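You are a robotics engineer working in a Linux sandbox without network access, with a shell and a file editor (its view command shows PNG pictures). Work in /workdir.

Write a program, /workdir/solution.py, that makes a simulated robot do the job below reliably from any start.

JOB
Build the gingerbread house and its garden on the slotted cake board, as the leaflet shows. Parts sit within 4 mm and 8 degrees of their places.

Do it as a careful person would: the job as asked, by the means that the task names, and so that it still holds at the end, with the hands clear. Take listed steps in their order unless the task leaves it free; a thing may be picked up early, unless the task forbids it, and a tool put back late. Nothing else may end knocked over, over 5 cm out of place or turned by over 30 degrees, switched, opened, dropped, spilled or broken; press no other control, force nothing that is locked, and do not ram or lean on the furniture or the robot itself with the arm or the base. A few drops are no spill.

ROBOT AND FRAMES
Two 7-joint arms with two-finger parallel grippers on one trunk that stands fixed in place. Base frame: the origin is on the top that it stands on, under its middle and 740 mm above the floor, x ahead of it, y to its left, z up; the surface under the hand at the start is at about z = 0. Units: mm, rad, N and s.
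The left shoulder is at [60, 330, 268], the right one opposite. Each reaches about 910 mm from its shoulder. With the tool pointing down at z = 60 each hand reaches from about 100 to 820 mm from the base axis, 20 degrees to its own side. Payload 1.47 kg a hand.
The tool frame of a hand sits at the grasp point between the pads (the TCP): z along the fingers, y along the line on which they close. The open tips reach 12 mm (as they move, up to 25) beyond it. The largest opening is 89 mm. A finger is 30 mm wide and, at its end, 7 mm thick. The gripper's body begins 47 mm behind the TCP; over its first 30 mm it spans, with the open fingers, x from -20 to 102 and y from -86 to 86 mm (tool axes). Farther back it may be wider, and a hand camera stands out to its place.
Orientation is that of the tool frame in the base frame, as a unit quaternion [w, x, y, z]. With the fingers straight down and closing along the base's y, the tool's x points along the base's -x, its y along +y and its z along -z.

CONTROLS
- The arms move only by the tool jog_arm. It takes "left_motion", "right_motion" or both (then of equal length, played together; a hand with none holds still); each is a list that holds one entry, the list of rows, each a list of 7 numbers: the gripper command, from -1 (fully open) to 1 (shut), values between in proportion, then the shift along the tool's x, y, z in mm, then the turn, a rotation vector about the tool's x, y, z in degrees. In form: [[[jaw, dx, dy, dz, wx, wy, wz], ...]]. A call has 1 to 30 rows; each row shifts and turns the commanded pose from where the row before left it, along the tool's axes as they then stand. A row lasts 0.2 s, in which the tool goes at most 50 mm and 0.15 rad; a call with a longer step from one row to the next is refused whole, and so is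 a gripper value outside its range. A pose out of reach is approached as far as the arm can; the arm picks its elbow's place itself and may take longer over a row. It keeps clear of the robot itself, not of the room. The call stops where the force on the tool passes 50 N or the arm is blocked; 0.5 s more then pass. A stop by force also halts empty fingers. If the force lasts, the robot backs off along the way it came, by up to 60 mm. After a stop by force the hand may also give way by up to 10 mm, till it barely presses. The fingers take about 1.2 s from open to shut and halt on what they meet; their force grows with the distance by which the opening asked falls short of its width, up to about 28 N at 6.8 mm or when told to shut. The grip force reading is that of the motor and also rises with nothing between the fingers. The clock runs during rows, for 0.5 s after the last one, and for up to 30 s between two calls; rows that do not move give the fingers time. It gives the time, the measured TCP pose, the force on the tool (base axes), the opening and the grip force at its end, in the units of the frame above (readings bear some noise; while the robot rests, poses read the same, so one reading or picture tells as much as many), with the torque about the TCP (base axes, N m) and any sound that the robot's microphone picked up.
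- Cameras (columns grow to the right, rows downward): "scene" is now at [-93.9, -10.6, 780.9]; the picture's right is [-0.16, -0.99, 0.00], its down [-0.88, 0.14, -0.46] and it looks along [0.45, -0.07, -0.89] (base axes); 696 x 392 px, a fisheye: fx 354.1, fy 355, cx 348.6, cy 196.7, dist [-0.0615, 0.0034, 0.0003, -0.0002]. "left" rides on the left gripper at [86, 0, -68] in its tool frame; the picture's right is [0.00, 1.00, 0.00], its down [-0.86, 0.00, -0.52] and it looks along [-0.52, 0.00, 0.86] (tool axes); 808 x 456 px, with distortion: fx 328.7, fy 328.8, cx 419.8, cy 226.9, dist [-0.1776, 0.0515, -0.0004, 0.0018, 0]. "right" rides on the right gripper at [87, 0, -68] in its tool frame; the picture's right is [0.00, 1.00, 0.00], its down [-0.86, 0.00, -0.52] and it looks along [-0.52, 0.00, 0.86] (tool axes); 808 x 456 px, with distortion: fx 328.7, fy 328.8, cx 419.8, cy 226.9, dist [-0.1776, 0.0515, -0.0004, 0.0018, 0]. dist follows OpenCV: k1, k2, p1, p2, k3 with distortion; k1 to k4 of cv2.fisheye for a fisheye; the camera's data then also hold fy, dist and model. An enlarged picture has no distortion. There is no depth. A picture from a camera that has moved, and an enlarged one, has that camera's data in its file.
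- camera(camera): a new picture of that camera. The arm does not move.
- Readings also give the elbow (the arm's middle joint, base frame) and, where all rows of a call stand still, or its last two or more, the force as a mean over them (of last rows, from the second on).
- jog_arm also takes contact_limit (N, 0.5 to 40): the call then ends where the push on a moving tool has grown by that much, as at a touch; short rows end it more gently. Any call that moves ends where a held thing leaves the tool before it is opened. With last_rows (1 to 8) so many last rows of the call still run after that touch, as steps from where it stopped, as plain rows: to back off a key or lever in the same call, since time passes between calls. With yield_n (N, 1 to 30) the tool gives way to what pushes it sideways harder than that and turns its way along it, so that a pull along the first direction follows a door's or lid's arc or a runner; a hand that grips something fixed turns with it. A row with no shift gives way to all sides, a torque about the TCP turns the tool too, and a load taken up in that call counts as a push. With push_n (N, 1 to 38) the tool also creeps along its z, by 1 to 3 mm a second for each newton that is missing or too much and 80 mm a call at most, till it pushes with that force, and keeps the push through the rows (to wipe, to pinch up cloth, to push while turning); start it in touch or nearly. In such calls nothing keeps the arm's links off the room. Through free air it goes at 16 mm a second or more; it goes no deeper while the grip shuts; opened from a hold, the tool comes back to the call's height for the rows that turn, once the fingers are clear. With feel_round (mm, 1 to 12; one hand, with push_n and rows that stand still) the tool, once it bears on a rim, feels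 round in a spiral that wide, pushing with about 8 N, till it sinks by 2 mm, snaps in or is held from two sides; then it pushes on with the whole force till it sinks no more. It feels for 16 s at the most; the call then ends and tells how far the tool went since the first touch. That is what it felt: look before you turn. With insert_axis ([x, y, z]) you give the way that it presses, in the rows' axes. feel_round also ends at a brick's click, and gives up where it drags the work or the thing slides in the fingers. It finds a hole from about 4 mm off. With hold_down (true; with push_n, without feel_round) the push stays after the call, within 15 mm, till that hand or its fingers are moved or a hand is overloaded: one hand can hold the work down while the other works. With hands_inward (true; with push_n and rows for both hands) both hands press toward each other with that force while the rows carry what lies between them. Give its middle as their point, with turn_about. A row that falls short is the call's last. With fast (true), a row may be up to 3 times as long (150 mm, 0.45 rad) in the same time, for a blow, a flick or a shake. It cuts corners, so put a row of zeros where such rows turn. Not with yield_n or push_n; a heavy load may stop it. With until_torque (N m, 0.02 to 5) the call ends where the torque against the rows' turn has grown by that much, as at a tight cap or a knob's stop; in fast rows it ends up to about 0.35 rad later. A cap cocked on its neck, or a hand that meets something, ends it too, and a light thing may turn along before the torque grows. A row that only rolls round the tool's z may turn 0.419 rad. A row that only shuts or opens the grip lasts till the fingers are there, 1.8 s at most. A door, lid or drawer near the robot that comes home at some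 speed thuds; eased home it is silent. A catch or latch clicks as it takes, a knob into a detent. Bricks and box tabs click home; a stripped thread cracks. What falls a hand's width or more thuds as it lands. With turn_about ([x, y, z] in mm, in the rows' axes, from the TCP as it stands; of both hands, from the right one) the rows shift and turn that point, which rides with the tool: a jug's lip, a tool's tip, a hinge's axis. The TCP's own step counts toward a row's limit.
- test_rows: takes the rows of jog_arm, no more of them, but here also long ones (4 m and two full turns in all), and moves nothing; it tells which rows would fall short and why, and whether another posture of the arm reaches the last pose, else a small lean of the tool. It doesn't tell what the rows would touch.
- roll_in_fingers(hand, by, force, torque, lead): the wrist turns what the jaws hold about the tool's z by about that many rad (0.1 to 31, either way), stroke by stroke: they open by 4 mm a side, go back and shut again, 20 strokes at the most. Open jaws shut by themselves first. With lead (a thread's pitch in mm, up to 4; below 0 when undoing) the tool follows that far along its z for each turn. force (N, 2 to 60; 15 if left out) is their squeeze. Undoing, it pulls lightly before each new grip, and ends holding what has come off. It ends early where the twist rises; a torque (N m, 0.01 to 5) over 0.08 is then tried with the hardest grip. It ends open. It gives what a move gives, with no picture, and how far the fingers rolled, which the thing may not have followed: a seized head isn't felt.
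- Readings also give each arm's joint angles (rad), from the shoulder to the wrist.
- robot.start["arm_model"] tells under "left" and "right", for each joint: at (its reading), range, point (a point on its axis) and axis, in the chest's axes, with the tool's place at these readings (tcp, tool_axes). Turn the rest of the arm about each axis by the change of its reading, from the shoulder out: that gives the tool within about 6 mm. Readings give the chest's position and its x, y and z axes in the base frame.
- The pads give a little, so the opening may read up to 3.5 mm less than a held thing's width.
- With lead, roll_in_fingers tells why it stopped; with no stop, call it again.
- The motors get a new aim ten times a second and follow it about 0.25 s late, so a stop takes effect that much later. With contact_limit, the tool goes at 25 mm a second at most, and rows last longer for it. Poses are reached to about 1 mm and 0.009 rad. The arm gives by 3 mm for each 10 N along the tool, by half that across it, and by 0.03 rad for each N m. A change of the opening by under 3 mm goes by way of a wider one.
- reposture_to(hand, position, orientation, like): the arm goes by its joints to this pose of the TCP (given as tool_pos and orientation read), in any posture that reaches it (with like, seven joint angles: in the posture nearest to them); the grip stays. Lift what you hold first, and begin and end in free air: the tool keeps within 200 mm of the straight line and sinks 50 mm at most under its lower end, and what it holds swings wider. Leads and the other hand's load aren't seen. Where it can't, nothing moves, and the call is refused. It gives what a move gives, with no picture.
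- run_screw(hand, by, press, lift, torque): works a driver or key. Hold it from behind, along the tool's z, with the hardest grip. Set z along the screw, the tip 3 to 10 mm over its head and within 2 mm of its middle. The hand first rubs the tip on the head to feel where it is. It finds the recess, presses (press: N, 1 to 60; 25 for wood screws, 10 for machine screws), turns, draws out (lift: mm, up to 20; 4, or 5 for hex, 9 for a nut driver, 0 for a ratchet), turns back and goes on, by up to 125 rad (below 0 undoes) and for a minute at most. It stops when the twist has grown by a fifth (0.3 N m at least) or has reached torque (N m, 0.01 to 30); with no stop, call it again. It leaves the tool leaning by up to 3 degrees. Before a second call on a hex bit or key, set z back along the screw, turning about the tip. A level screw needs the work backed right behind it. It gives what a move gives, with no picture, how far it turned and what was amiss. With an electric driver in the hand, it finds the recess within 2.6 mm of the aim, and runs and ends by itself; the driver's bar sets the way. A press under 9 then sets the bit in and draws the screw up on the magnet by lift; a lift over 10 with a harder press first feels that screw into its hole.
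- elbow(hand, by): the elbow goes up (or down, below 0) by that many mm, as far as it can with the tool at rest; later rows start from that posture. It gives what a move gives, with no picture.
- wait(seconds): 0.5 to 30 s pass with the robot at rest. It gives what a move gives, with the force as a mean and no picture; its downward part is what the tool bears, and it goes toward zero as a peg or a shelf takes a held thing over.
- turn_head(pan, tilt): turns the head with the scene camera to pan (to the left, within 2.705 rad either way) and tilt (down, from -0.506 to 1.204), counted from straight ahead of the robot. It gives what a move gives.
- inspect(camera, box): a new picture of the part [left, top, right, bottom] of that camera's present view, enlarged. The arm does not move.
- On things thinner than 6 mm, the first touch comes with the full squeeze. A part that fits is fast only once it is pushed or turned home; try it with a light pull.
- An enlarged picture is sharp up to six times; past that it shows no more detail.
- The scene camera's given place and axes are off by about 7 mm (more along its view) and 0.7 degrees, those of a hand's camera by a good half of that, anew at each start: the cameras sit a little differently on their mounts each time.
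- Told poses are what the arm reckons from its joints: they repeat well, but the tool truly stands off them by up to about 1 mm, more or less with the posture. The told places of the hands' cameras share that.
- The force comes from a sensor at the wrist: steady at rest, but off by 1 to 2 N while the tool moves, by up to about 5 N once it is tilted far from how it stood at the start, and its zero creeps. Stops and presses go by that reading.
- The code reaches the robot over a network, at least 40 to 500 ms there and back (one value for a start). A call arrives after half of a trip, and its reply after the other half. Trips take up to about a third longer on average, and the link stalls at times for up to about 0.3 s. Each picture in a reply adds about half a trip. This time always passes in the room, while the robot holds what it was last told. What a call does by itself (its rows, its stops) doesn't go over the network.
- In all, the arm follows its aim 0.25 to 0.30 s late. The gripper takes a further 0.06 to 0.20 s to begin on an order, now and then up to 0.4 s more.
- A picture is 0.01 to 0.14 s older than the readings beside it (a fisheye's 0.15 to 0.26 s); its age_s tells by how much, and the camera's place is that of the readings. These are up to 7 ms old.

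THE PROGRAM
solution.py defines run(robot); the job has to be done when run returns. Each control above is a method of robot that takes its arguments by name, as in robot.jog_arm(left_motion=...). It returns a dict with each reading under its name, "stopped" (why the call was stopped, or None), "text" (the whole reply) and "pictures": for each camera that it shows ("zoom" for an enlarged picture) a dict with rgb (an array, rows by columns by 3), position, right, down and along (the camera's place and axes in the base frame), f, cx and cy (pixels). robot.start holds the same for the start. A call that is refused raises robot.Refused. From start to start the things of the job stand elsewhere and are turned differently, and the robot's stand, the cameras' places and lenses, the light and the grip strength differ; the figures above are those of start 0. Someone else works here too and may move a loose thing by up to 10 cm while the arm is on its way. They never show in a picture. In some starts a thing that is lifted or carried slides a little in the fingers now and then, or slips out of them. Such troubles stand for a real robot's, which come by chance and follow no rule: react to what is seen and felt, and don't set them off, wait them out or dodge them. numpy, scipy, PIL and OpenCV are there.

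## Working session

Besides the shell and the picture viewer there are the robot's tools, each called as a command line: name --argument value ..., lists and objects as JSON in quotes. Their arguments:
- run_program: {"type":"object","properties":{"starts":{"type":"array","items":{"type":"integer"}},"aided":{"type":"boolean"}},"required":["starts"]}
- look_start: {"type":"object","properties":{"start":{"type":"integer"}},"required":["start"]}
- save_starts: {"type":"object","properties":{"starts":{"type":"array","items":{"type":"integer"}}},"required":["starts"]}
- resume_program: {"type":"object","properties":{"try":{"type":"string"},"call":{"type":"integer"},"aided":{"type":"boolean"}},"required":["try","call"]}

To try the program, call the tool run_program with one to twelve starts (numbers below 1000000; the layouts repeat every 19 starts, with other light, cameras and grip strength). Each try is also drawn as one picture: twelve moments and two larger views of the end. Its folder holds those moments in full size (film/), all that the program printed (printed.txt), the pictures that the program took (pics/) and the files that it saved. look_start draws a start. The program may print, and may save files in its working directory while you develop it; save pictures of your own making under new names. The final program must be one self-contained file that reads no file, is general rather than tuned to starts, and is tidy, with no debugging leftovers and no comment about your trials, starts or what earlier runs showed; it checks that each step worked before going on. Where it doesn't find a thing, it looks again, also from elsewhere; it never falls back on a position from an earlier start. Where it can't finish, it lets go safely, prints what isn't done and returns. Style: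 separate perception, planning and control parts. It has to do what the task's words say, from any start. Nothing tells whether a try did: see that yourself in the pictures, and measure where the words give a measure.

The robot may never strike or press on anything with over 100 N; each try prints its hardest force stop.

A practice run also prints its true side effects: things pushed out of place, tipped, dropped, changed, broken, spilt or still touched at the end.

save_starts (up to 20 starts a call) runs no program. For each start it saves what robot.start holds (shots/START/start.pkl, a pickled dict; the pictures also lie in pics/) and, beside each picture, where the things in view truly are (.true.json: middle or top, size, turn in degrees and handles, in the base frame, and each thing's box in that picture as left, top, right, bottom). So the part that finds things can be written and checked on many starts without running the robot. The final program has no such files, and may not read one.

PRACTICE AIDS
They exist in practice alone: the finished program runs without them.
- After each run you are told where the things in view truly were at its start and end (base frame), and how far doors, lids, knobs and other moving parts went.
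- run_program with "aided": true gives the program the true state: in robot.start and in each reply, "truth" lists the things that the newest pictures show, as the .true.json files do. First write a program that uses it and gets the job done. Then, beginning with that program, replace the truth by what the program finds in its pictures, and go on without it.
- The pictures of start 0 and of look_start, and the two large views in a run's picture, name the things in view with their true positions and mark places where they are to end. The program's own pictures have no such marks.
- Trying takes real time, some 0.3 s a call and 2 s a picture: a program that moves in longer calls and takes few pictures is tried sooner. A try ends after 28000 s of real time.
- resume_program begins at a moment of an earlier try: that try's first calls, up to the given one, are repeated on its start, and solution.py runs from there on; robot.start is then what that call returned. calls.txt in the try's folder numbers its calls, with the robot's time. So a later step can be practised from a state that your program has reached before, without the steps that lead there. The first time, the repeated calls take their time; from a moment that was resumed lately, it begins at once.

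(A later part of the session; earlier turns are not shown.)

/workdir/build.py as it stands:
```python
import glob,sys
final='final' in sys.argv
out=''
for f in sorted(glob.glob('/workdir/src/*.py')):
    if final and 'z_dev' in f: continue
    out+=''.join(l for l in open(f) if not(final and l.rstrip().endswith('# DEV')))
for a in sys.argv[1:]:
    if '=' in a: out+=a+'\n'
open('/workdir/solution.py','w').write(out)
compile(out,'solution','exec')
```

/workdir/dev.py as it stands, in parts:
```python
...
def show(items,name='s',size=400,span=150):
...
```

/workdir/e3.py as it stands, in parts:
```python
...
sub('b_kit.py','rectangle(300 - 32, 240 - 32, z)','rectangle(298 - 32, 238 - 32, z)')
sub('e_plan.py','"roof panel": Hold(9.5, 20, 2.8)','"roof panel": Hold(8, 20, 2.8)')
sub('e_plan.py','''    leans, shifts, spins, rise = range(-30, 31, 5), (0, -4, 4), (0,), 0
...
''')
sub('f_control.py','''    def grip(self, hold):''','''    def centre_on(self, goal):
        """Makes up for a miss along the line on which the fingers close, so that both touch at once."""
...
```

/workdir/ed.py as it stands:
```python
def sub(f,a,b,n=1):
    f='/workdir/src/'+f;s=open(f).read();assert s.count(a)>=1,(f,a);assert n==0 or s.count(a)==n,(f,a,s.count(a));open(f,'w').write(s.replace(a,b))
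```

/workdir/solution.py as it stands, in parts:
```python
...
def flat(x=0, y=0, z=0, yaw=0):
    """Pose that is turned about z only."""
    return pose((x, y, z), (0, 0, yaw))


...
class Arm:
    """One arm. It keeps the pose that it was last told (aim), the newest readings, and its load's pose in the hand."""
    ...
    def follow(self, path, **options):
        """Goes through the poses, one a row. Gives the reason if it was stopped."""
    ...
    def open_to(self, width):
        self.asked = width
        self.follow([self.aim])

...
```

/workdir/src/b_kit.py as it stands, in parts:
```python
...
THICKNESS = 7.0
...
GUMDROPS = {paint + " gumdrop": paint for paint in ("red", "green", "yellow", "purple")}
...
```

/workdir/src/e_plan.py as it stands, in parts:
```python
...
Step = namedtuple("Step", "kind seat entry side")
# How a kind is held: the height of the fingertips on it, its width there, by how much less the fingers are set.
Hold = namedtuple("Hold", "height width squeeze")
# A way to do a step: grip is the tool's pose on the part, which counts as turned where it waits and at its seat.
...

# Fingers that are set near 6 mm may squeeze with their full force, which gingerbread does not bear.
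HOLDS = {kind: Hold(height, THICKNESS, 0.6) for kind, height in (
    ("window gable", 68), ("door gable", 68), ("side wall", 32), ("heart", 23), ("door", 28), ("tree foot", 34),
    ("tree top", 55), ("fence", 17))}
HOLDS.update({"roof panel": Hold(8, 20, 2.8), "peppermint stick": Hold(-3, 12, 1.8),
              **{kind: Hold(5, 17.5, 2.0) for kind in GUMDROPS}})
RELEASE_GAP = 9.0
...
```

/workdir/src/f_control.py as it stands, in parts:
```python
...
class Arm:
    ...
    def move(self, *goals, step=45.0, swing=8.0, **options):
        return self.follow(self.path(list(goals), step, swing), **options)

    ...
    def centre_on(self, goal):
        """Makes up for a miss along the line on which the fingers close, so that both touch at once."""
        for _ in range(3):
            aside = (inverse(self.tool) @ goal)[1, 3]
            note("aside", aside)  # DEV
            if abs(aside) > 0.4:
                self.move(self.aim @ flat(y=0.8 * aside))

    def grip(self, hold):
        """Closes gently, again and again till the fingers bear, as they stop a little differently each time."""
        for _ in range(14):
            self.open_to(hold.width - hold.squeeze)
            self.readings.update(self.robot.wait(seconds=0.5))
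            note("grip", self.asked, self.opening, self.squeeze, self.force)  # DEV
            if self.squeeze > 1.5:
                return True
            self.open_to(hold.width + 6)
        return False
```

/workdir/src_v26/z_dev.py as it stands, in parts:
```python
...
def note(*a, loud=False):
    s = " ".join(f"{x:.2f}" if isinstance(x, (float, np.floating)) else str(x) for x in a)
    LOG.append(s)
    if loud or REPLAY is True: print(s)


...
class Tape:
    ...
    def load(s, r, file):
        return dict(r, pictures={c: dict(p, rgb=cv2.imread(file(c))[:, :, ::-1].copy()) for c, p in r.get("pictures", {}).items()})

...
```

```bash
cd /workdir && python3 - <<'E'
import pickle,glob,numpy as np
for run in ['026_start201','026_start206','026_start207','033_start216','033_start222','033_start224','033_start225']:
    T=pickle.load(open('runs/'+run+'/tape.pkl','rb'))['tape']
    for i,(n,kw,r) in enumerate(T):
        for s in ('left','right'):
            m=kw.get(s+'_motion')
            if m and len(m[0])==1 and m[0][0][0]>0.8 and r[s+'_grip_force']>12 and T[i+1][0]=='wait':
                print(run,i,s,r[s+'_width'],r[s+'_grip_force'],r[s+'_moment'],'prev w',[T[j][2].get(s+'_width') for j in (i-2,i-1)])
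# force later in the carry against force at acceptance
rows=[]
for run in sorted(glob.glob('runs/0[23][36]_*')):
    try: T=pickle.load(open(run+'/tape.pkl','rb'))['tape']
    except: continue
    for i,(n,kw,r) in enumerate(T[:-3]):
        for s in ('left','right'):
            m=kw.get(s+'_motion')
            if m and len(m[0])==1 and m[0][0][0]>0.84 and T[i+1][0]=='wait' and 1.5<T[i+1][2][s+'_grip_force']<8:
                f=[]
                for n2,kw2,r2 in T[i+2:]:
                    m2=kw2.get(s+'_motion')
                    if m2:
                        if m2[0][0][0]<0.8: break
                        f.append(r2[s+'_grip_force'])
                if f: rows.append((T[i+1][2][s+'_grip_force'],r[s+'_grip_force'],np.mean(f),min(f),88.9*(1-m[0][0][0])/2))
rows=np.array(rows)
for a,b in ((1.5,2),(2,2.5),(2.5,3),(3,4),(4,8)):
    m=rows[(rows[:,0]>a)&(rows[:,0]<=b)];print(a,b,len(m),'mean',np.percentile(m[:,2],[0,10,50,90]).round(1),'min',np.percentile(m[:,3],[0,5,10,50]).round(1))
E
```

```text
026_start201 325 left 6.5 19.2 [-0.05, 0.03, -0.05] prev w [24.5, None]
026_start206 96 right 6.5 16.1 [0.14, 0.13, -0.04] prev w [24.8, None]
026_start207 236 left 6.0 22.0 [0.01, 0.03, -0.01] prev w [17.2, None]
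033_start216 103 right 6.4 17.0 [0.01, 0.07, -0.03] prev w [None, 24.4]
033_start222 332 left 6.3 19.0 [0.02, -0.06, -0.01] prev w [None, 24.4]
033_start224 358 left 6.4 19.7 [0.0, 0.04, -0.01] prev w [None, 24.4]
033_start225 344 left 6.4 18.8 [0.04, -0.02, 0.01] prev w [24.3, None]
1.5 2 63 mean [0.7 1.6 2.  2.3] min [0.2 1.2 1.3 1.7]
2 2.5 62 mean [0.1 1.9 2.3 2.7] min [0.1 1.4 1.6 2. ]
2.5 3 74 mean [1.6 2.2 2.8 3.3] min [1.3 1.6 1.9 2.6]
3 4 105 mean [2.6 2.8 3.2 3.8] min [2.1 2.2 2.4 3. ]
4 8 11 mean [3.2 3.6 3.9 4.4] min [2.9 3.1 3.3 3.7]
```

```bash
cd /workdir && cat > x1.py <<'E'

def run(robot):
    rd = dict(robot.start)
    for k, v in robot.wait(seconds=0.5).items(): rd[k] = v
    arm = Arm(robot, 'left', rd)
    arm.asked = 25
    base = arm.aim.copy()
    rng = np.random.default_rng(1)
    out = open('cyc.txt', 'w')
    for asked in (7.2, 7.0, 6.9, 6.8, 6.7, 6.6, 6.5, 6.4, 6.3):
        for k in range(36):
            w = (25, 13, 10.5)[k % 3]
            arm.asked = w
            off, yaw = rng.normal(0, 0.35), rng.normal(0, 0.6)
            arm.follow([arm.aim, base @ flat(y=off, yaw=yaw)])
            arm.open_to(asked)
            print('cyc', w, asked, round(off, 2), round(yaw, 2), arm.opening, arm.squeeze, file=out)
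    arm.open_to(25)
    out.close()
E
python3 build.py && cat x1.py >> solution.py
```

```text
(no output)
```

resume_program --try "033_start224" --call 357

```text
start 224: the program ran to its end; ended at 1362 s after 650 calls; force stops 0; side effects: none; picture: runs/038_start224/film.png
truly, at the start (base frame, mm): slotted cake board middle [508.0, 12.0, 12.0], turned 86.0 degrees; gingerbread door gable middle [417.0, -274.0, 56.0], turned 87.0 degrees; gingerbread window gable middle [372.0, -272.0, 56.0], turned 87.0 degrees; gingerbread side wall middle [459.0, -333.0, 34.0], turned 87.0 degrees; gingerbread roof panel middle [560.0, -337.0, 15.0], turned 87.0 degrees; gingerbread tree foot middle [435.0, 255.0, 35.0], turned 90.0 degrees; gingerbread tree top middle [390.0, 255.0, 43.0], turned 90.0 degrees; gingerbread fence middle [480.0, 251.0, 23.0], turned 90.0 degrees; gingerbread side wall middle [464.0, -221.0, 34.0], turned 87.0 degrees; gingerbread roof panel middle [565.0, -225.0, 15.0], turned 87.0 degrees; gingerbread tree foot middle [435.0, 355.0, 35.0], turned 90.0 degrees; gingerbread tree top middle [390.0, 355.0, 43.0], turned 90.0 degrees; gingerbread fence middle [480.0, 359.0, 23.0], turned 90.0 degrees; gingerbread door middle [525.0, 255.0, 28.0], turned 90.0 degrees; gingerbread heart middle [525.0, 355.0, 27.0], turned 90.0 degrees; peppermint stick middle [573.0, 305.0, 17.0], turned 180.0 degrees
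truly, at the end (base frame, mm): slotted cake board middle [508.0, 12.0, 12.0], turned 86.0 degrees; gingerbread door gable middle [504.0, 13.0, 64.0], turned 86.0 degrees; gingerbread window gable middle [411.0, 19.0, 64.0], turned 86.0 degrees; gingerbread roof panel middle [456.0, -24.0, 101.0], turned 86.0 degrees; gingerbread tree foot middle [485.0, -94.0, 43.0], turned 86.0 degrees; gingerbread tree top middle [485.0, -94.0, 63.0], turned 177.0 degrees; gingerbread fence middle [480.0, 248.0, 23.0], turned 91.0 degrees; gingerbread side wall middle [453.0, -36.0, 42.0], turned -4.0 degrees; gingerbread roof panel middle [461.0, 55.0, 101.0], turned 86.0 degrees; gingerbread tree foot middle [535.0, 119.0, 43.0], turned -94.0 degrees; gingerbread tree top middle [536.0, 118.0, 63.0], turned -4.0 degrees; gingerbread fence middle [480.0, 358.0, 23.0], turned 90.0 degrees; gingerbread door middle [536.0, 35.0, 36.0], turned -159.0 degrees; gingerbread heart middle [545.0, -61.0, 35.0], turned -94.0 degrees; peppermint stick middle [458.0, 16.0, 126.0], turned 86.0 degrees; red gumdrop middle [355.0, 424.0, 10.0], turned -127.0 degrees
```

```bash
cd /workdir && python3 - <<'E'
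import glob,numpy as np
f=sorted(glob.glob('/workdir/runs/*/cyc.txt'))[-1]
d=np.array([[float(x) for x in l.split()[1:]] for l in open(f)])
for a in sorted(set(d[:,1]))[::-1]:
    for w in (25,13,10.5):
        m=d[(d[:,1]==a)&(d[:,0]==w)]
        print(a,w,' '.join('%.1f/%.1f'%(x[4],x[5]) for x in m))
E
```

```text
7.2 25 7.2/0.1 8.0/0.0 7.2/1.0 6.8/1.9 8.0/0.2 7.2/0.1 7.2/0.3 8.0/0.1 7.6/0.0 7.2/0.9 8.0/0.1 7.6/0.0
7.2 13 7.2/0.8 7.6/0.0 8.0/0.0 7.2/0.3 7.6/0.0 6.8/1.0 7.2/0.1 6.8/1.4 7.2/0.1 8.0/0.0 8.0/0.1 7.2/1.0
7.2 10.5 6.8/0.7 7.2/0.1 8.0/0.0 6.8/0.7 7.6/0.1 7.6/0.2 7.2/0.1 7.6/0.1 7.2/0.0 6.8/1.5 6.8/1.0 7.2/0.0
7.0 25 7.2/0.1 7.6/0.1 6.8/1.4 7.2/0.1 7.2/0.1 6.8/2.1 7.6/0.0 6.8/1.3 7.6/0.0 8.0/0.1 6.8/2.1 7.2/0.4
7.0 13 7.2/0.7 7.6/0.0 7.6/0.0 7.2/0.5 6.8/1.3 7.6/0.0 7.2/0.1 6.8/2.0 6.8/1.1 7.6/0.0 7.6/0.0 6.8/1.7
7.0 10.5 6.8/1.5 7.2/0.0 7.6/0.1 7.6/0.0 8.0/0.1 7.6/0.1 7.2/0.1 7.6/0.1 8.0/0.7 7.2/0.1 7.6/0.0 7.2/0.1
6.9 25 6.8/1.0 8.0/0.0 7.6/0.1 7.2/0.1 7.6/0.1 6.8/1.4 6.8/2.0 7.6/0.1 7.2/0.1 7.6/0.1 7.6/0.1 7.6/0.2
6.9 13 7.2/0.0 8.0/0.1 7.6/0.1 6.8/1.5 7.2/0.0 7.2/0.5 7.6/0.1 7.2/0.0 7.2/0.5 7.2/0.3 6.8/0.9 7.2/0.1
6.9 10.5 6.8/0.9 6.8/1.1 7.6/0.0 6.8/1.5 7.2/0.2 7.2/0.1 6.8/1.8 7.6/0.1 6.8/1.5 6.8/1.3 6.8/2.1 7.2/0.0
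6.8 25 7.2/0.5 7.2/0.1 6.8/2.4 6.8/1.8 7.6/0.0 6.8/2.0 6.8/0.8 6.8/1.9 6.8/2.2 7.6/0.0 7.6/0.1 6.8/2.9
6.8 13 6.8/2.0 7.2/0.0 6.8/1.4 7.6/0.1 7.6/0.2 7.6/0.2 6.8/2.7 7.2/0.1 7.6/0.0 7.2/1.4 6.8/0.9 7.6/0.1
6.8 10.5 7.6/0.1 6.8/1.2 7.2/0.5 6.8/1.7 7.2/0.1 7.2/0.1 7.2/0.1 7.2/0.9 6.8/2.6 6.8/2.1 6.8/1.3 7.2/0.1
6.7 25 7.2/0.6 7.6/0.1 7.6/0.1 6.8/2.3 7.6/0.3 6.8/1.0 6.8/1.5 6.8/2.0 7.2/0.1 6.8/1.8 7.2/1.0 6.8/2.5
6.7 13 7.2/0.0 7.2/0.0 7.2/0.0 7.2/0.6 7.2/0.4 6.8/2.2 6.8/2.2 7.6/0.1 6.8/1.3 6.8/1.6 6.8/1.7 7.2/0.3
6.7 10.5 6.8/2.0 21.2/0.0 7.2/0.4 6.8/2.6 22.0/0.6 7.2/0.2 7.2/0.8 7.6/0.1 7.2/0.0 7.6/0.0 7.2/0.4 7.2/1.1
6.6 25 6.8/2.1 6.8/1.6 7.2/0.5 6.8/3.3 7.2/0.4 7.2/0.6 6.8/1.7 6.8/2.6 6.8/2.1 6.8/2.2 6.8/1.4 7.2/0.0
6.6 13 7.6/0.0 6.8/3.0 6.8/2.4 6.8/2.8 6.8/1.5 6.8/1.9 7.2/1.2 7.2/0.1 7.2/0.7 7.2/0.4 6.8/1.1 7.2/0.0
6.6 10.5 7.2/0.1 7.2/0.4 6.8/1.8 7.6/0.0 7.2/0.1 7.2/1.0 6.8/1.8 7.2/0.5 6.8/0.2 7.2/0.6 6.8/2.2 6.8/1.9
6.5 25 6.8/2.3 6.8/3.1 6.8/1.6 6.8/3.1 6.8/2.0 6.8/2.5 7.2/0.0 7.2/0.0 6.8/3.4 6.8/1.5 6.8/1.3 6.8/2.3
6.5 13 7.2/0.0 7.2/0.1 6.8/2.6 7.2/0.1 7.2/0.1 6.8/3.0 7.2/0.8 7.2/1.1 7.2/0.0 6.8/2.6 6.8/0.9 6.8/2.8
6.5 10.5 6.8/2.1 7.2/0.1 6.8/2.3 6.8/1.5 7.2/0.6 6.8/2.8 6.8/3.1 20.0/0.0 7.2/0.0 7.2/0.2 7.2/0.9 7.2/0.0
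6.4 25 7.2/0.9 7.2/0.0 6.8/3.3 6.8/2.1 7.2/0.0 7.2/0.0 7.2/0.1 7.2/0.1 6.8/0.1 7.2/0.0 6.8/1.4 6.8/2.4
6.4 13 6.8/1.9 6.8/0.7 6.8/1.3 6.8/0.1 6.8/1.3 6.8/1.2 6.8/0.2 6.8/0.6 6.8/1.6 6.8/1.3 7.2/0.1 7.2/0.0
6.4 10.5 6.8/3.4 6.8/2.6 6.8/1.0 6.8/2.3 6.8/1.7 6.8/0.8 6.8/2.2 6.8/2.3 6.8/1.3 6.8/0.1 6.8/0.5 6.8/2.3
6.3 25 6.8/0.0 6.8/2.0 6.8/2.2 7.2/0.1 6.8/0.0 6.8/2.1 6.4/19.4 6.8/0.1 6.8/0.0 7.2/0.3 6.8/0.2 6.8/0.0
6.3 13 6.8/2.0 7.2/0.1 7.2/0.1 6.8/0.4 6.8/1.8 7.2/0.0 6.8/1.4 6.8/1.7 6.8/0.8 6.8/1.1 6.8/0.4 6.8/1.6
6.3 10.5 6.8/0.1 6.8/0.0 6.8/1.7 6.8/2.3 6.8/0.3 6.8/1.3 6.8/2.5 6.8/2.5 6.8/3.0 6.8/2.6 6.8/2.4 6.8/1.7
```

```bash
cd /workdir && python3 - <<'E'
import pickle,glob,numpy as np
out={'roof':[],'stick':[]}
for run in sorted(glob.glob('runs/0[23][36]_*')):
    try: T=pickle.load(open(run+'/tape.pkl','rb'))['tape']
    except: continue
    for i,(n,kw,r) in enumerate(T[:-3]):
        for s in ('left','right'):
            m=kw.get(s+'_motion')
            if m and len(m[0])==1 and T[i+1][0]=='wait' and T[i-2][0]!='wait':
                a=88.9*(1-m[0][0][0])/2
                k='roof' if 16.8<a<18.5 else 'stick' if 9<a<11 else None
                if k: out[k].append('%s:%.1f>%.1f/%.1f>%.1f/%.1f%s'%(run[-3:],a,r[s+'_width'],r[s+'_grip_force'],T[i+1][2][s+'_width'],T[i+1][2][s+'_grip_force'],'!' if r['stopped'] else ''))
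for k in out: print(k,' '.join(out[k]))
E
grep -l "closed on nothing" runs/0[23][36]*/log.txt
```

```text
roof 100:17.2>19.1/5.9>19.1/6.0 100:17.2>19.1/5.5>19.1/5.9 106:17.2>19.2/5.4>19.2/5.3 106:17.2>19.2/5.7>19.2/5.1 107:17.2>19.6/3.8>19.6/4.2 107:17.2>19.2/5.7>19.2/5.0 108:17.2>19.2/6.1>19.2/6.0 108:17.2>19.2/5.8>19.2/5.8 109:17.2>19.1/5.3>19.1/5.4 109:17.2>19.1/5.2>19.1/5.2 110:17.2>19.1/6.0>19.1/6.1 110:17.2>19.1/5.4>19.1/5.5 112:17.2>19.6/3.8>19.6/3.9 112:17.2>19.2/4.9>19.2/5.2 113:17.2>19.1/7.9>19.1/7.8 113:17.2>19.1/7.8>19.1/8.3 108:17.2>19.2/6.2>19.2/6.9 108:17.2>19.2/6.1>19.2/6.2 112:17.2>19.2/4.2>19.2/3.9 112:17.2>19.2/5.0>19.2/4.9 201:17.2>19.2/4.8>19.2/4.5 201:17.2>19.2/5.4>19.2/5.1 202:17.2>19.6/5.2>19.2/4.5 202:17.2>19.2/5.8>19.2/5.1 203:17.2>19.5/3.4>19.5/3.4 203:17.2>19.2/4.6>19.2/4.4 203:17.2>17.2/0.1>17.2/0.1 203:17.2>16.8/0.1>16.8/0.0 203:17.2>17.2/0.1>17.2/0.0 204:17.2>19.1/6.5>19.1/6.3 204:17.2>19.1/6.5>19.1/5.6 205:17.2>19.5/4.5>19.2/4.3 205:17.2>19.2/5.0>19.2/4.6 206:17.2>19.3/5.6>19.3/5.6 206:17.2>19.3/5.1>19.3/4.7 207:17.2>19.2/6.2>19.2/5.5 207:17.2>19.2/5.2>19.2/5.7 208:17.2>19.2/5.7>19.2/6.1 208:17.2>19.2/5.2>19.2/5.5 210:17.2>19.1/6.4>19.1/6.7 210:17.2>19.1/6.0>19.1/5.4 212:17.2>19.2/8.1>19.2/8.0 212:17.2>19.2/8.1>19.2/8.2 214:17.2>19.1/5.0>19.1/4.5 214:17.2>19.1/5.3>19.1/5.2 216:17.2>19.6/3.9>19.6/3.6 216:17.2>19.3/5.2>19.3/4.0 217:17.2>19.2/5.3>19.2/5.1 217:17.2>19.2/5.8>19.2/5.4 219:17.2>19.2/6.5>19.2/6.4 219:17.2>19.2/5.7>19.2/6.4 219:17.2>19.2/5.4>19.2/5.4 222:17.2>19.2/8.7>19.2/7.9 222:17.2>19.2/8.6>19.2/7.9 223:17.2>19.2/5.6>19.2/5.5 223:17.2>19.2/5.8>19.2/5.7 224:17.2>19.6/4.6>19.6/4.2 224:17.2>19.2/5.7>19.2/4.9 225:17.2>19.2/5.7>19.2/6.7 225:17.2>19.2/7.6>19.2/7.0
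stick 100:10.0>11.5/3.6>11.5/3.5 106:10.0>11.6/5.1>11.6/4.9 107:10.0>11.6/4.9>11.6/3.9 108:10.0>11.3/9.9>11.3/9.8 109:10.0>11.5/3.7>11.5/3.6 110:10.0>11.5/4.8>11.5/5.0 112:10.0>11.5/2.3>11.5/2.8 113:10.0>11.2/9.1>11.2/9.0 108:10.2>11.5/3.3>11.5/4.3 112:10.2>11.5/4.4>11.5/3.7 201:10.2>11.5/4.2>11.5/4.1 202:10.2>11.6/2.7>11.6/2.9 204:10.2>11.7/4.3>11.7/4.7 205:10.2>11.7/2.8>11.7/2.9 206:10.2>11.5/3.0>11.5/3.6 207:10.2>11.5/3.6>11.5/3.0 208:10.2>11.6/3.2>11.6/3.7 210:10.2>11.3/1.9>11.3/2.2! 212:10.2>10.8/23.7>11.2/0.4 214:10.2>11.7/3.5>11.7/4.0 216:10.2>11.5/3.1>11.5/2.7 217:10.2>11.5/4.3>11.5/4.2 219:10.2>11.2/10.1>23.9/0.1 222:10.2>11.1/9.7>21.5/0.5 223:10.2>11.6/3.0>11.6/2.6 224:10.2>11.2/11.6>11.2/0.9 225:10.2>11.5/3.5>11.5/3.4
runs/026_start203/log.txt
runs/033_start210/log.txt
runs/033_start216/log.txt
```

```bash
cd /workdir && python3 - <<'E'
from ed import sub
sub('e_plan.py','''# How a kind is held: the height of the fingertips on it, its width there, by how much less the fingers are set.
Hold = namedtuple("Hold", "height width squeeze")''','''# How a kind is held: the height of the fingertips on it, its width there, and the range of openings to ask for.
Hold = namedtuple("Hold", "height width loosest tightest")''')
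sub('e_plan.py','''# Fingers that are set near 6 mm may squeeze with their full force, which gingerbread does not bear.
HOLDS = {kind: Hold(height, THICKNESS, 0.6) for kind, height in (''','''HOLDS = {kind: Hold(height, THICKNESS, 6.8, 5.7) for kind, height in (''')
sub('e_plan.py','''HOLDS.update({"roof panel": Hold(8, 20, 2.8), "peppermint stick": Hold(-3, 12, 1.8),
              **{kind: Hold(5, 17.5, 2.0) for kind in GUMDROPS}})''','''HOLDS.update({"roof panel": Hold(8, 20, 17.2, 16), "peppermint stick": Hold(-3, 12, 11.1, 9.3),
              **{kind: Hold(5, 17.5, 16.4, 14.4) for kind in GUMDROPS}})''')
sub('f_control.py','''        """Closes gently, again and again till the fingers bear, as they stop a little differently each time."""
        for _ in range(14):
            self.open_to(hold.width - hold.squeeze)
            self.readings.update(self.robot.wait(seconds=0.5))
            note("grip", self.asked, self.opening, self.squeeze, self.force)  # DEV
            if self.squeeze > 1.5:
                return True''','''        """Closes a little farther each time till the fingers bear: a hard squeeze dents sweets and breaks cookies."""
        for width in np.linspace(hold.loosest, hold.tightest, 16):
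            self.open_to(width)
            at_once = self.squeeze
            self.readings.update(self.robot.wait(seconds=0.5))
            note("grip", self.asked, self.opening, self.squeeze, at_once, self.force)  # DEV
            if min(at_once, self.squeeze) > 1.5:
                return True''')
sub('f_control.py','''            if abs(aside) > 0.4:
                self.move(self.aim @ flat(y=0.8 * aside))''','''            if abs(aside) < 0.4:
                break
            self.move(self.aim @ flat(y=0.8 * aside))''')
E
grep -n "squeeze" src/*.py | grep -v DEV; cat st3.py; awk -v pat="tree top|gumdrop" '/^=====/{on=($0~pat)} on' runs/033_start212/log.txt | grep -v "^travel\|^fits\|^aside\|guess" | cut -c1-150
```

```text
src/f_control.py:41:    def squeeze(self):
src/f_control.py:46:        return self.load is not None and self.squeeze > 0.8
src/f_control.py:113:        """Closes a little farther each time till the fingers bear: a hard squeeze dents sweets and breaks cookies."""
src/f_control.py:116:            at_once = self.squeeze
src/f_control.py:119:            if min(at_once, self.squeeze) > 1.5:
import glob,sys,re,numpy as np
for run in sorted(glob.glob('runs/'+sys.argv[1]+'*')):
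    kind=None;ev=[];grips=[];n=0;lows=0
    for l in open(run+'/log.txt'):
        if l.startswith('====='): kind=l[6:].rsplit(' ',1)[0];n+=1
        if l.startswith('grip'):
            a=[float(x) for x in l.split()[1:4]];grips.append(a[2])
            if a[2]>12: ev.append(f'LATCH {kind} {a[2]}')
        if l.startswith('lower'): lows+=1
        m=re.match(r'(held|placed|pre|stock)#(\d+) \[([^\]]*)\]',l)
        if m:
            t=np.array(m[3].split(),float)
            if np.linalg.norm(t[:3])>{'held':3,'placed':2.3,'pre':3.5,'stock':0}[m[1]] or np.linalg.norm(t[3:])>3.5: ev.append(f'{m[1]}#{m[2]} {kind} {t.round(1)}'.replace('  ',' '))
        if l.startswith(('RETRY','HEARD','BOARD','Trace')) or l.startswith('down STOP'): ev.append(f'{kind}: {l.strip()[:80]}')
    print(run[5:],'steps',n,'closes',len(grips),'lowerings',lows,*['\n     '+e for e in ev])
===== tree top 399.00
plan left grip [-0.   0.  79.2  0.  -0.   0. ] open 25.00 cost 5.60
pre#60 [-0.87 -0.31 -0.01 -0.06  0.06  0.18] agree [(0.94, 120)] truth-est [-0.5  0.2 -0.2] yaw -0.0 tilt 0
down None [-0.39 -0.21 -0.69] [0.4 0.1 0.1]
pre#61 [-0.62  0.57  0.02  0.03  0.01 -0.01] agree [(0.82, 119)] truth-est [ 0.   0.8 -0.2] yaw -0.0 tilt 0
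grip 6.40 6.80 1.80 [0.5 0.  0. ]
held#62 [ 1.62 -0.23 -0.16  0.27 -1.18 -0.65] agree [(0.94, 57), (0.78, 86), (0.81, 20)] truth-est [ 0.4  0.1 -1.4] yaw 0.4 tilt 1
lower STOPPED [ 1.7   0.16 17.56] [0.5 0.  0.4] w 6.80
push None [ 2.5  -0.14  0.76] [0.5 0.2 1.9] w 6.80
held#63 [ 0.  0.  0. -0.  0.  0.] agree [(0.23, 64), (0.08, 18), (0.02, 113)] truth-est [ 3.8 -0.8 20.4] yaw 0.9 tilt 10
held#65 [ 0.04  0.47 -5.74 -0.07 -1.24  0.64] agree [(0.78, 89), (0.2, 121), (0.07, 124)] truth-est [-0.4 -2.5 27.3] yaw 0.4 tilt 11
lower None [-0.39 -0.17  0.44] [0.4 0.  0.1] w 6.80
held#66 [ 0.38 -0.01  2.09  0.23 -0.69 -0.11] agree [(0.7, 85), (0.23, 87), (0.31, 74)] truth-est [-0.5 -2.4 24.8] yaw -0.1 tilt 10
RETRY it was not seen in the hand
settle [564.74 305.36] -0.19 0.73 from [565.41 305.24]
settle [ 563.89 -285.88] -0.11 0.74 from [ 563.56 -285.95]
candidate [437.81 261.6    4.3 ] 48 1.38
candidate [440.81 255.6    4.3 ] 96 1.35
candidate [440.81 255.6    4.3 ] 78 1.34
stock#67 [ 6.11  1.04 -3.22  0.27  0.69  1.45] agree [(0.82, 123), (0.76, 125)] truth-est [ 0.1 -0.2 -0.1] yaw -1.5 tilt 0
plan left grip [-0.   0.  79.2  0.  -0.   0. ] open 25.00 cost 5.59
pre#68 [-0.57 -0.06 -0.03  0.45  0.03 -0.44] agree [(0.91, 114)] truth-est [-0.3  0.3 -0. ] yaw -1.0 tilt 0
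down None [-0.28 -0.51 -0.03] [ 0.4 -0.2  0.1]
pre#69 [-0.2  -0.41  0.07 -0.03  0.01  0.01] agree [(0.86, 110)] truth-est [-0.7  0.5 -0.1] yaw -1.0 tilt 0
grip 6.40 6.80 2.70 [ 0.5 -0.1  0.3]
held#70 [ 1.04 -0.84  0.57 -0.25 -1.   -0.8 ] agree [(0.94, 56), (0.83, 87), (0.77, 16)] truth-est [ 0.7  0.2 -0.9] yaw 0.7 tilt 1
lower None [1.48 0.26 0.27] [ 0.1 -0.2  0.9] w 6.80
held#71 [ 0.94  0.12 -0.21 -0.06 -0.44  0.53] agree [(0.92, 42), (0.67, 27), (0.88, 98)] truth-est [ 0.5 -0.2  0. ] yaw 0.3 tilt 0
placed#72 [ 0.3  -0.39  0.32 -0.06 -0.17  0.95] agree [(0.95, 72), (0.72, 76), (0.9, 110)] truth-est [ 0.4 -0.1 -0.1] yaw 0.1 tilt 0
===== tree top 489.20
plan left grip [-0.   0.  79.2  0.  -0.   0. ] open 25.00 cost 5.59
pre#73 [ 0.83 -0.92  0.   -0.3   0.07  0.66] agree [(0.88, 118)] truth-est [-0.2  0.1 -0.2] yaw -0.5 tilt 0
down None [-0.41 -0.25  0.3 ] [0.2 0.  0.4]
pre#74 [-0.33  0.17  0.05  0.04  0.01 -0.01] agree [(0.81, 112)] truth-est [-0.3 -0.2 -0.2] yaw -0.5 tilt 0
grip 6.40 6.80 3.20 [0.3 0.  0.2]
held#75 [ 1.1  -0.07 -0.41  0.15 -0.59  0.13] agree [(0.94, 58), (0.73, 91), (0.95, 125)] truth-est [0.6 0.1 0. ] yaw 0.0 tilt 0
lower None [0.37 0.46 0.29] [0.2 0.  0.1] w 6.80
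held#76 [ 0.35  0.32 -0.05  0.03 -0.14 -0.16] agree [(0.92, 42), (0.68, 28), (0.91, 75)] truth-est [ 0.9 -0.5  0.4] yaw 0.0 tilt 0
placed#77 [ 0.31 -0.75 -0.06 -0.25 -0.29  0.33] agree [(0.95, 74), (0.72, 76), (0.93, 128)] truth-est [ 0.9 -0.8  0.3] yaw -0.1 tilt 0
===== red gumdrop 590.00
plan left grip [-2.14  0.   30.28  0.   -5.    0.  ] open 35.50 cost 8.23
pre#88 [ 1.05 -1.26  0.05  0.    0.   -0.  ] agree [(0.92, 46)] truth-est [-0.6  0.5 -0.1] yaw -15.0 tilt 0
down None [ 0.1  -0.15 -0.84] [0.4 0.  0.2]
pre#89 [-0.39 -0.02  0.06  0.    0.    0.  ] agree [(0.92, 46)] truth-est [-0.2  0.3 -0.1] yaw -15.0 tilt 0
grip 15.50 16.80 5.80 [0.4 0.1 0.1]
held#90 [-0.57 -0.44  0.56 -0.03  0.05 -0.  ] agree [(0.83, 18), (0.5, 2), (0.33, 0)] truth-est [ 0.3 -0.4 -0.7] yaw -14.9 tilt 1
lower None [ 0.75 -0.16  1.9 ] [-0.6  0.1  2.2] w 16.80
push None [ 0.55 -0.16  1.7 ] [-0.7  0.1  2.8] w 16.80
held#91 [-0.16  0.   -0.1  -0.01  0.3  -0.  ] agree [(0.76, 11), (0.33, 0), (0.33, 0)] truth-est [ 0.9 -0.4 -0.4] yaw -15.0 tilt 1
placed#92 [-0.03  0.07  0.71 -1.66  1.89  0.  ] agree [(0.87, 32), (0.33, 0), (0.89, 32)] truth-est [ 0.4 -0.2 -0.7] yaw -11.7 tilt 0
===== green gumdrop 620.90
plan left grip [ -4.27   0.    30.77   0.   -10.     0.  ] open 35.50 cost 9.39
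pre#93 [ 0.71 -0.62  0.01 -0.    0.   -0.  ] agree [(0.92, 46)] 
down None [ 0.08 -0.15  0.02] [0.4 0.2 0.3]
pre#94 [ 0.56  0.09  0.12 -0.    0.    0.  ] agree [(0.92, 46)] 
grip 15.50 16.80 3.20 [0.4 0.2 0.3]
held#95 [-0.22 -0.11 -0.37 -0.    0.35 -0.  ] agree [(0.85, 20), (0.33, 0), (0.33, 0)] 
lower STOPPED [ 0.18 -0.21  1.23] [0.4 0.  0.5] w 16.80
push None [ 0.28 -0.41  1.23] [0.1 0.1 1.9] w 16.80
held#96 [-0.12 -0.21  0.58 -0.02  0.39 -0.  ] agree [(0.85, 20), (0.33, 0), (0.33, 0)] 
placed#97 [-0.22  0.16  2.4   1.52  6.61  0.  ] agree [(0.78, 39), (0.33, 0), (0.74, 37)] 
RETRY it does not sit in its place
settle [565.27 304.97] 0.03 0.89 from [564.74 305.36]
settle [ 564.64 -286.37] -0.07 0.77 from [ 563.89 -285.88]
gumdrop green gumdrop [610.  21.] 1.11 2.00
plan left grip [-2.14  0.   30.28  0.   -5.    0.  ] open 35.50 cost 7.27
pre#99 [ 1.52 -1.05  0.04 -0.    0.   -0.  ] agree [(0.82, 33)] 
down None [ 0.53 -0.08 -0.01] [0.4 0.1 0.6]
pre#100 [ 1.12  0.46  0.14 -0.    0.    0.  ] agree [(0.78, 34)] 
grip 15.50 17.20 3.50 [ 0.2 -0.1  1.1]
held#101 [-1.95  0.46  1.68  0.04  4.08  0.01] agree [(0.84, 19), (0.33, 0), (0.33, 0)] 
lower STOPPED [ 0.65 -0.27  1.5 ] [ 0.2 -0.2  1.1] w 17.20
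push None [ 0.65 -0.27  1.5 ] [-0.7  0.3  3.2] w 17.20
held#102 [-0.98 -0.35  0.06 -0.04  1.78 -0.01] agree [(0.78, 21), (0.33, 0), (0.33, 0)] 
placed#103 [ 0.01 -0.3   2.67 -1.43  2.52  0.  ] agree [(0.76, 39), (0.33, 0), (0.64, 36)] 
===== yellow gumdrop 685.80
plan left grip [ 2.14  0.   30.28  0.    5.    0.  ] open 35.50 cost 7.79
pre#104 [ 0.33  0.05  0.03 -0.    0.   -0.  ] agree [(0.92, 46)] 
down None [-0.52 -0.15 -0.  ] [0.1 0.1 0.4]
pre#105 [-0.61 -0.12  0.06  0.    0.    0.  ] agree [(0.92, 46)] 
grip 15.50 16.80 3.40 [0.2 0.1 0.4]
held#106 [-0.35 -0.36  0.42 -0.04  0.49  0.01] agree [(0.83, 18), (0.78, 12), (0.33, 0)] 
lower None [-0.13 -0.01  1.11] [ 0.2 -0.1  0.3] w 16.80
held#107 [-0.17  0.24 -0.03  0.01  0.12 -0.  ] agree [(0.76, 11), (0.73, 9), (0.33, 0)] 
placed#108 [ 0.24 -0.13  1.04  0.26  0.55 -0.  ] agree [(0.9, 34), (0.86, 22), (0.9, 33)] 
===== purple gumdrop 712.90
plan left grip [-0.    0.   29.59  0.   -0.    0.  ] open 35.50 cost 5.64
pre#109 [ 0.34  0.95  0.05 -0.    0.    0.  ] agree [(0.67, 46)] 
down None [ 0.23 -0.27 -0.18] [ 0.4 -0.2  0.6]
pre#110 [-0.67  0.21 -0.08 -0.01 -0.   -0.  ] agree [(0.65, 46)] 
grip 15.50 16.80 5.80 [ 0.4 -0.1  0.7]
held#111 [ 0.16 -0.37 -0.4  -0.09 -2.39 -0.  ] agree [(0.58, 18), (0.58, 6), (0.33, 0)] 
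lower None [0.15 0.31 0.43] [ 2.3 -0.4  1.9] w 16.80
held#112 [ 0.34 -0.1  -0.28 -0.01 -0.9  -0.  ] agree [(0.65, 11), (0.43, 1), (0.33, 0)] 
placed#113 [-0.43 -0.55  3.05 -2.67  4.21  0.  ] agree [(0.73, 46), (0.29, 29), (0.2, 40)] 
cpu 113.01 calls 581 shots 268
```

```bash
cd /workdir && cat dev.py | head -70; python3 -c "
from dev import *
show([('033_start212',97),('033_start212',103),('033_start212',113),('033_start212',108)],size=400,span=50)"
```

```text
import glob
for f in sorted(glob.glob('/workdir/src/*.py')): exec(compile(open(f).read(),f,'exec'))
import pickle,tools,json,time
np.set_printoptions(precision=2,suppress=True,linewidth=200)
def overlay(view,bodies,name=None,paints=('white','blue','brown','red','sugar','tray','wood'),s=1,crop=None):
    dr=Drawing(view,bodies);im=cv2.resize(view.raw,None,fx=s,fy=s,interpolation=cv2.INTER_CUBIC)
    for b in bodies:
        for so,P,px,n in dr.outline(b):
            for p in px: cv2.circle(im,tuple(np.rint(((p+.5)*s-.5)*16).astype(int)),12,(255,0,255) if so.paint!='brown' else (0,255,255),-1,cv2.LINE_AA,4)
    if crop is not None: im=im[int(crop[1]*s):int(crop[3]*s),int(crop[0]*s):int(crop[2]*s)]
    if name: tools.save(name,im)
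    return im
def sheet(ims,name,W=1600):
    rows=[];cur=[]
    for im in ims:
        if cur and sum(i.shape[1] for i in cur)+im.shape[1]>W: rows.append(cur);cur=[]
        cur.append(im)
    rows.append(cur);out=[]
    for r in rows:
        h=max(i.shape[0] for i in r);out.append(np.hstack([np.pad(i,((0,h-i.shape[0]),(0,0),(0,0))) for i in r]))
    W=max(o.shape[1] for o in out)
    tools.save(name,np.vstack([np.pad(o,((0,0),(0,W-o.shape[1]),(0,0))) for o in out]))
def load_snap(run,k):
    run='runs/'+run if not run.startswith('runs/') else run
    d=pickle.load(open(run+'/tape.pkl','rb'));s=d['snaps'][k]
    files=[f for f in sorted(glob.glob(run+"/pics/*.png"),key=lambda f:int(os.path.basename(f).split("_")[0])) if "/000_" not in f]
    pics=[p for n,kw,r in d['tape'][1:] for p in r['pictures'].values()]
    sc=Scene();sc.board.pose=s['board'];sc.leaflet=Body(leaflet_shape(),s['leaflet']);sc.trays={k:Body(tray_shape(k),T) for k,T in s['trays'].items()}
    sc.parts=[Part(n,T) for n,T in s['parts']];vs=[]
    for w in s['views']:
        v=View(dict(pics[w['number']-1],rgb=cv2.imread(files[w['number']-1])[:,:,::-1]),w['camera']);v.pose=w['pose'];v.balance(s['casts'][v.camera])
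        n=[i for i,(_,_,r) in enumerate(d['tape']) if i for p in r['pictures']][w['number']-1]
        rd={}
        for _,_,r in d['tape'][:n+1]: rd.update({k:x for k,x in r.items() if x is not None})
        v.arms=[b.at(inverse(v.pose)@b.pose) for b in (Arm(None,side,rd).body() for side in SIGNS)];vs.append(v)
    return sc,vs,s['tag']
def show(items,name='s',size=400,span=150):
    ims=[]
    for run,k,*rest in items:
        sc,vs,tag=load_snap(run,k);kind=tag.split(' ',1)[-1];c=[p for p in sc.parts if p.name==kind]
        for v in vs:
            if c:
                tools_=[v.pose@h.pose for h in v.arms];p=min(c,key=lambda p:min(np.linalg.norm(p.middle-T[:3,3]) for T in tools_))
                u=v.project(p.middle);r=min(span/2*v.scale(p.middle),230);s=size/2/r
                im=overlay(v,sc.bodies(),s=s);im=np.pad(im,((size,size),(size,size),(0,0)));x,y=np.clip((u*s).astype(int)+size//2,0,np.array(im.shape[1::-1])-size);im=im[y:y+size,x:x+size].copy()
            else: im=overlay(v,sc.bodies(),s=800/v.size[0])
            cv2.putText(im,f'{run[4:]} {k} {v.camera}',(4,16),0,.5,(255,255,0),1);ims.append(im)
    sheet(ims,name,1610 if not c else 3*size+5)
```

View /workdir/v/s.png

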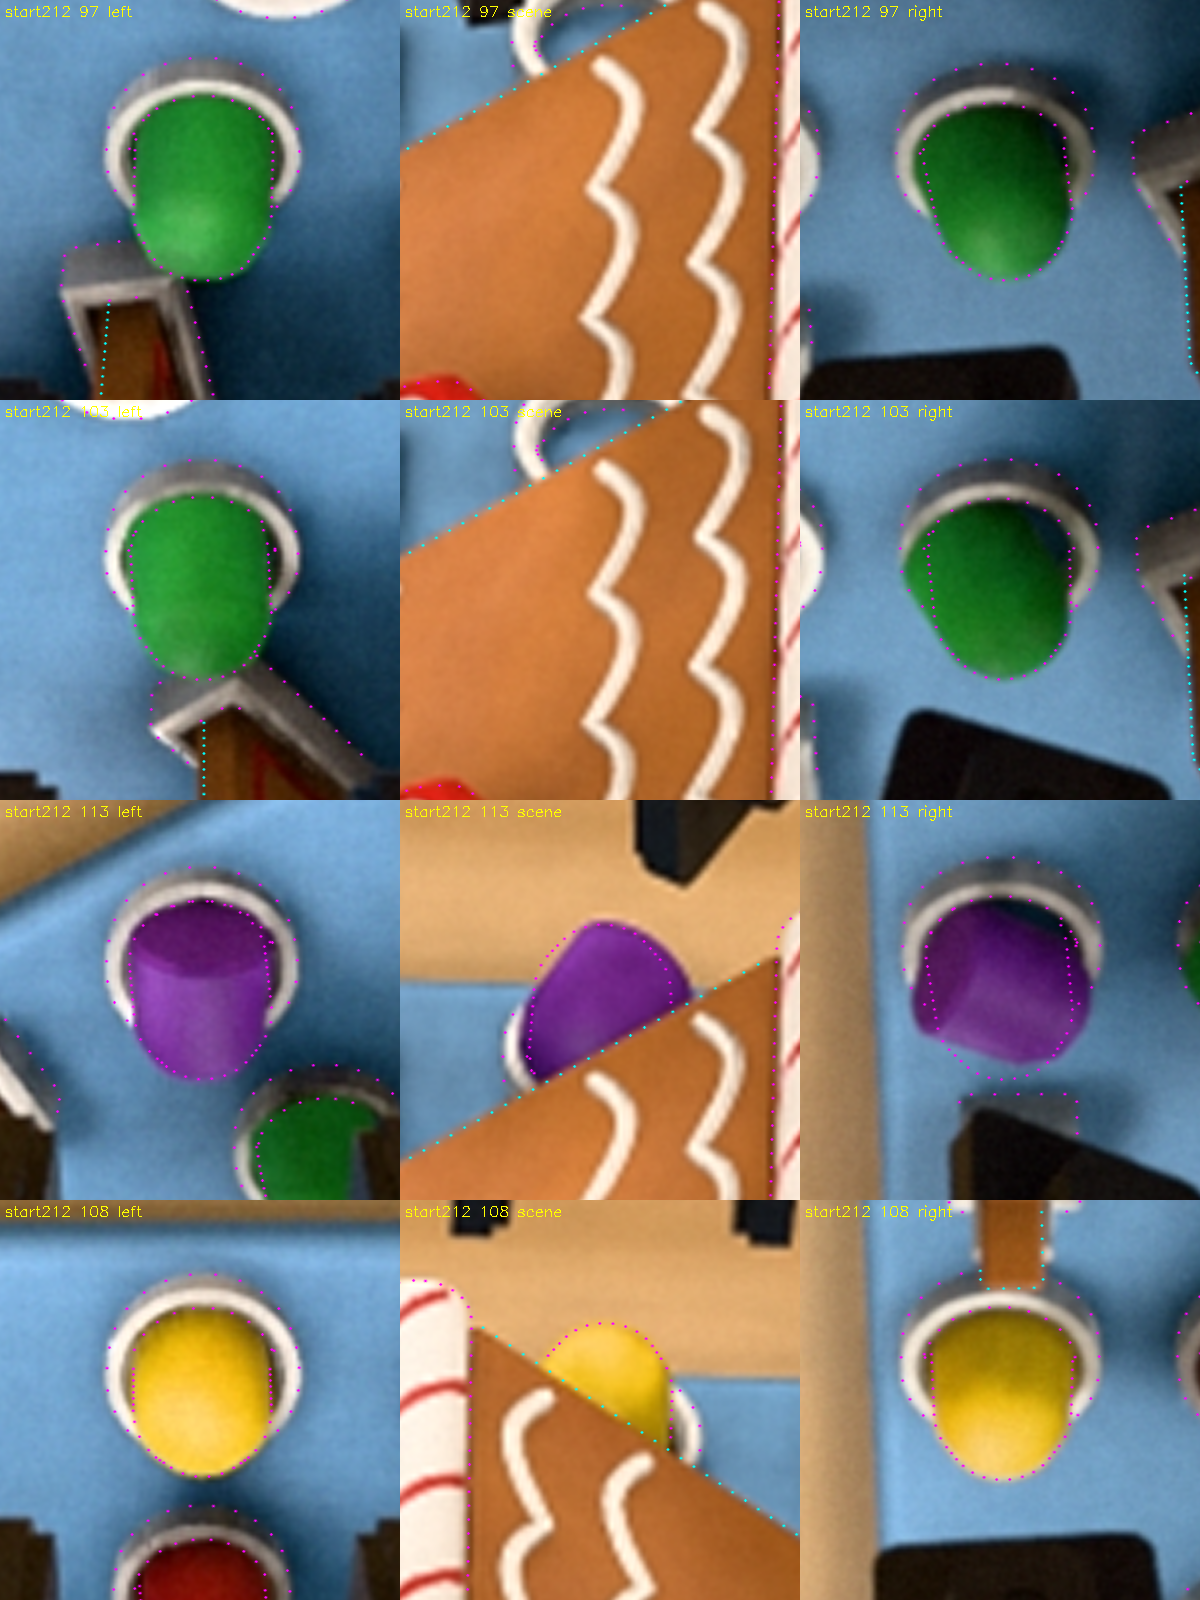

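```bash
cd /workdir && python3 -c "
from dev import *
show([('033_start212',109),('033_start212',110),('033_start212',94),('033_start212',111),('033_start212',112),('033_start212',95),('033_start212',96)],size=400,span=50)"
```

```text
(no output)
```

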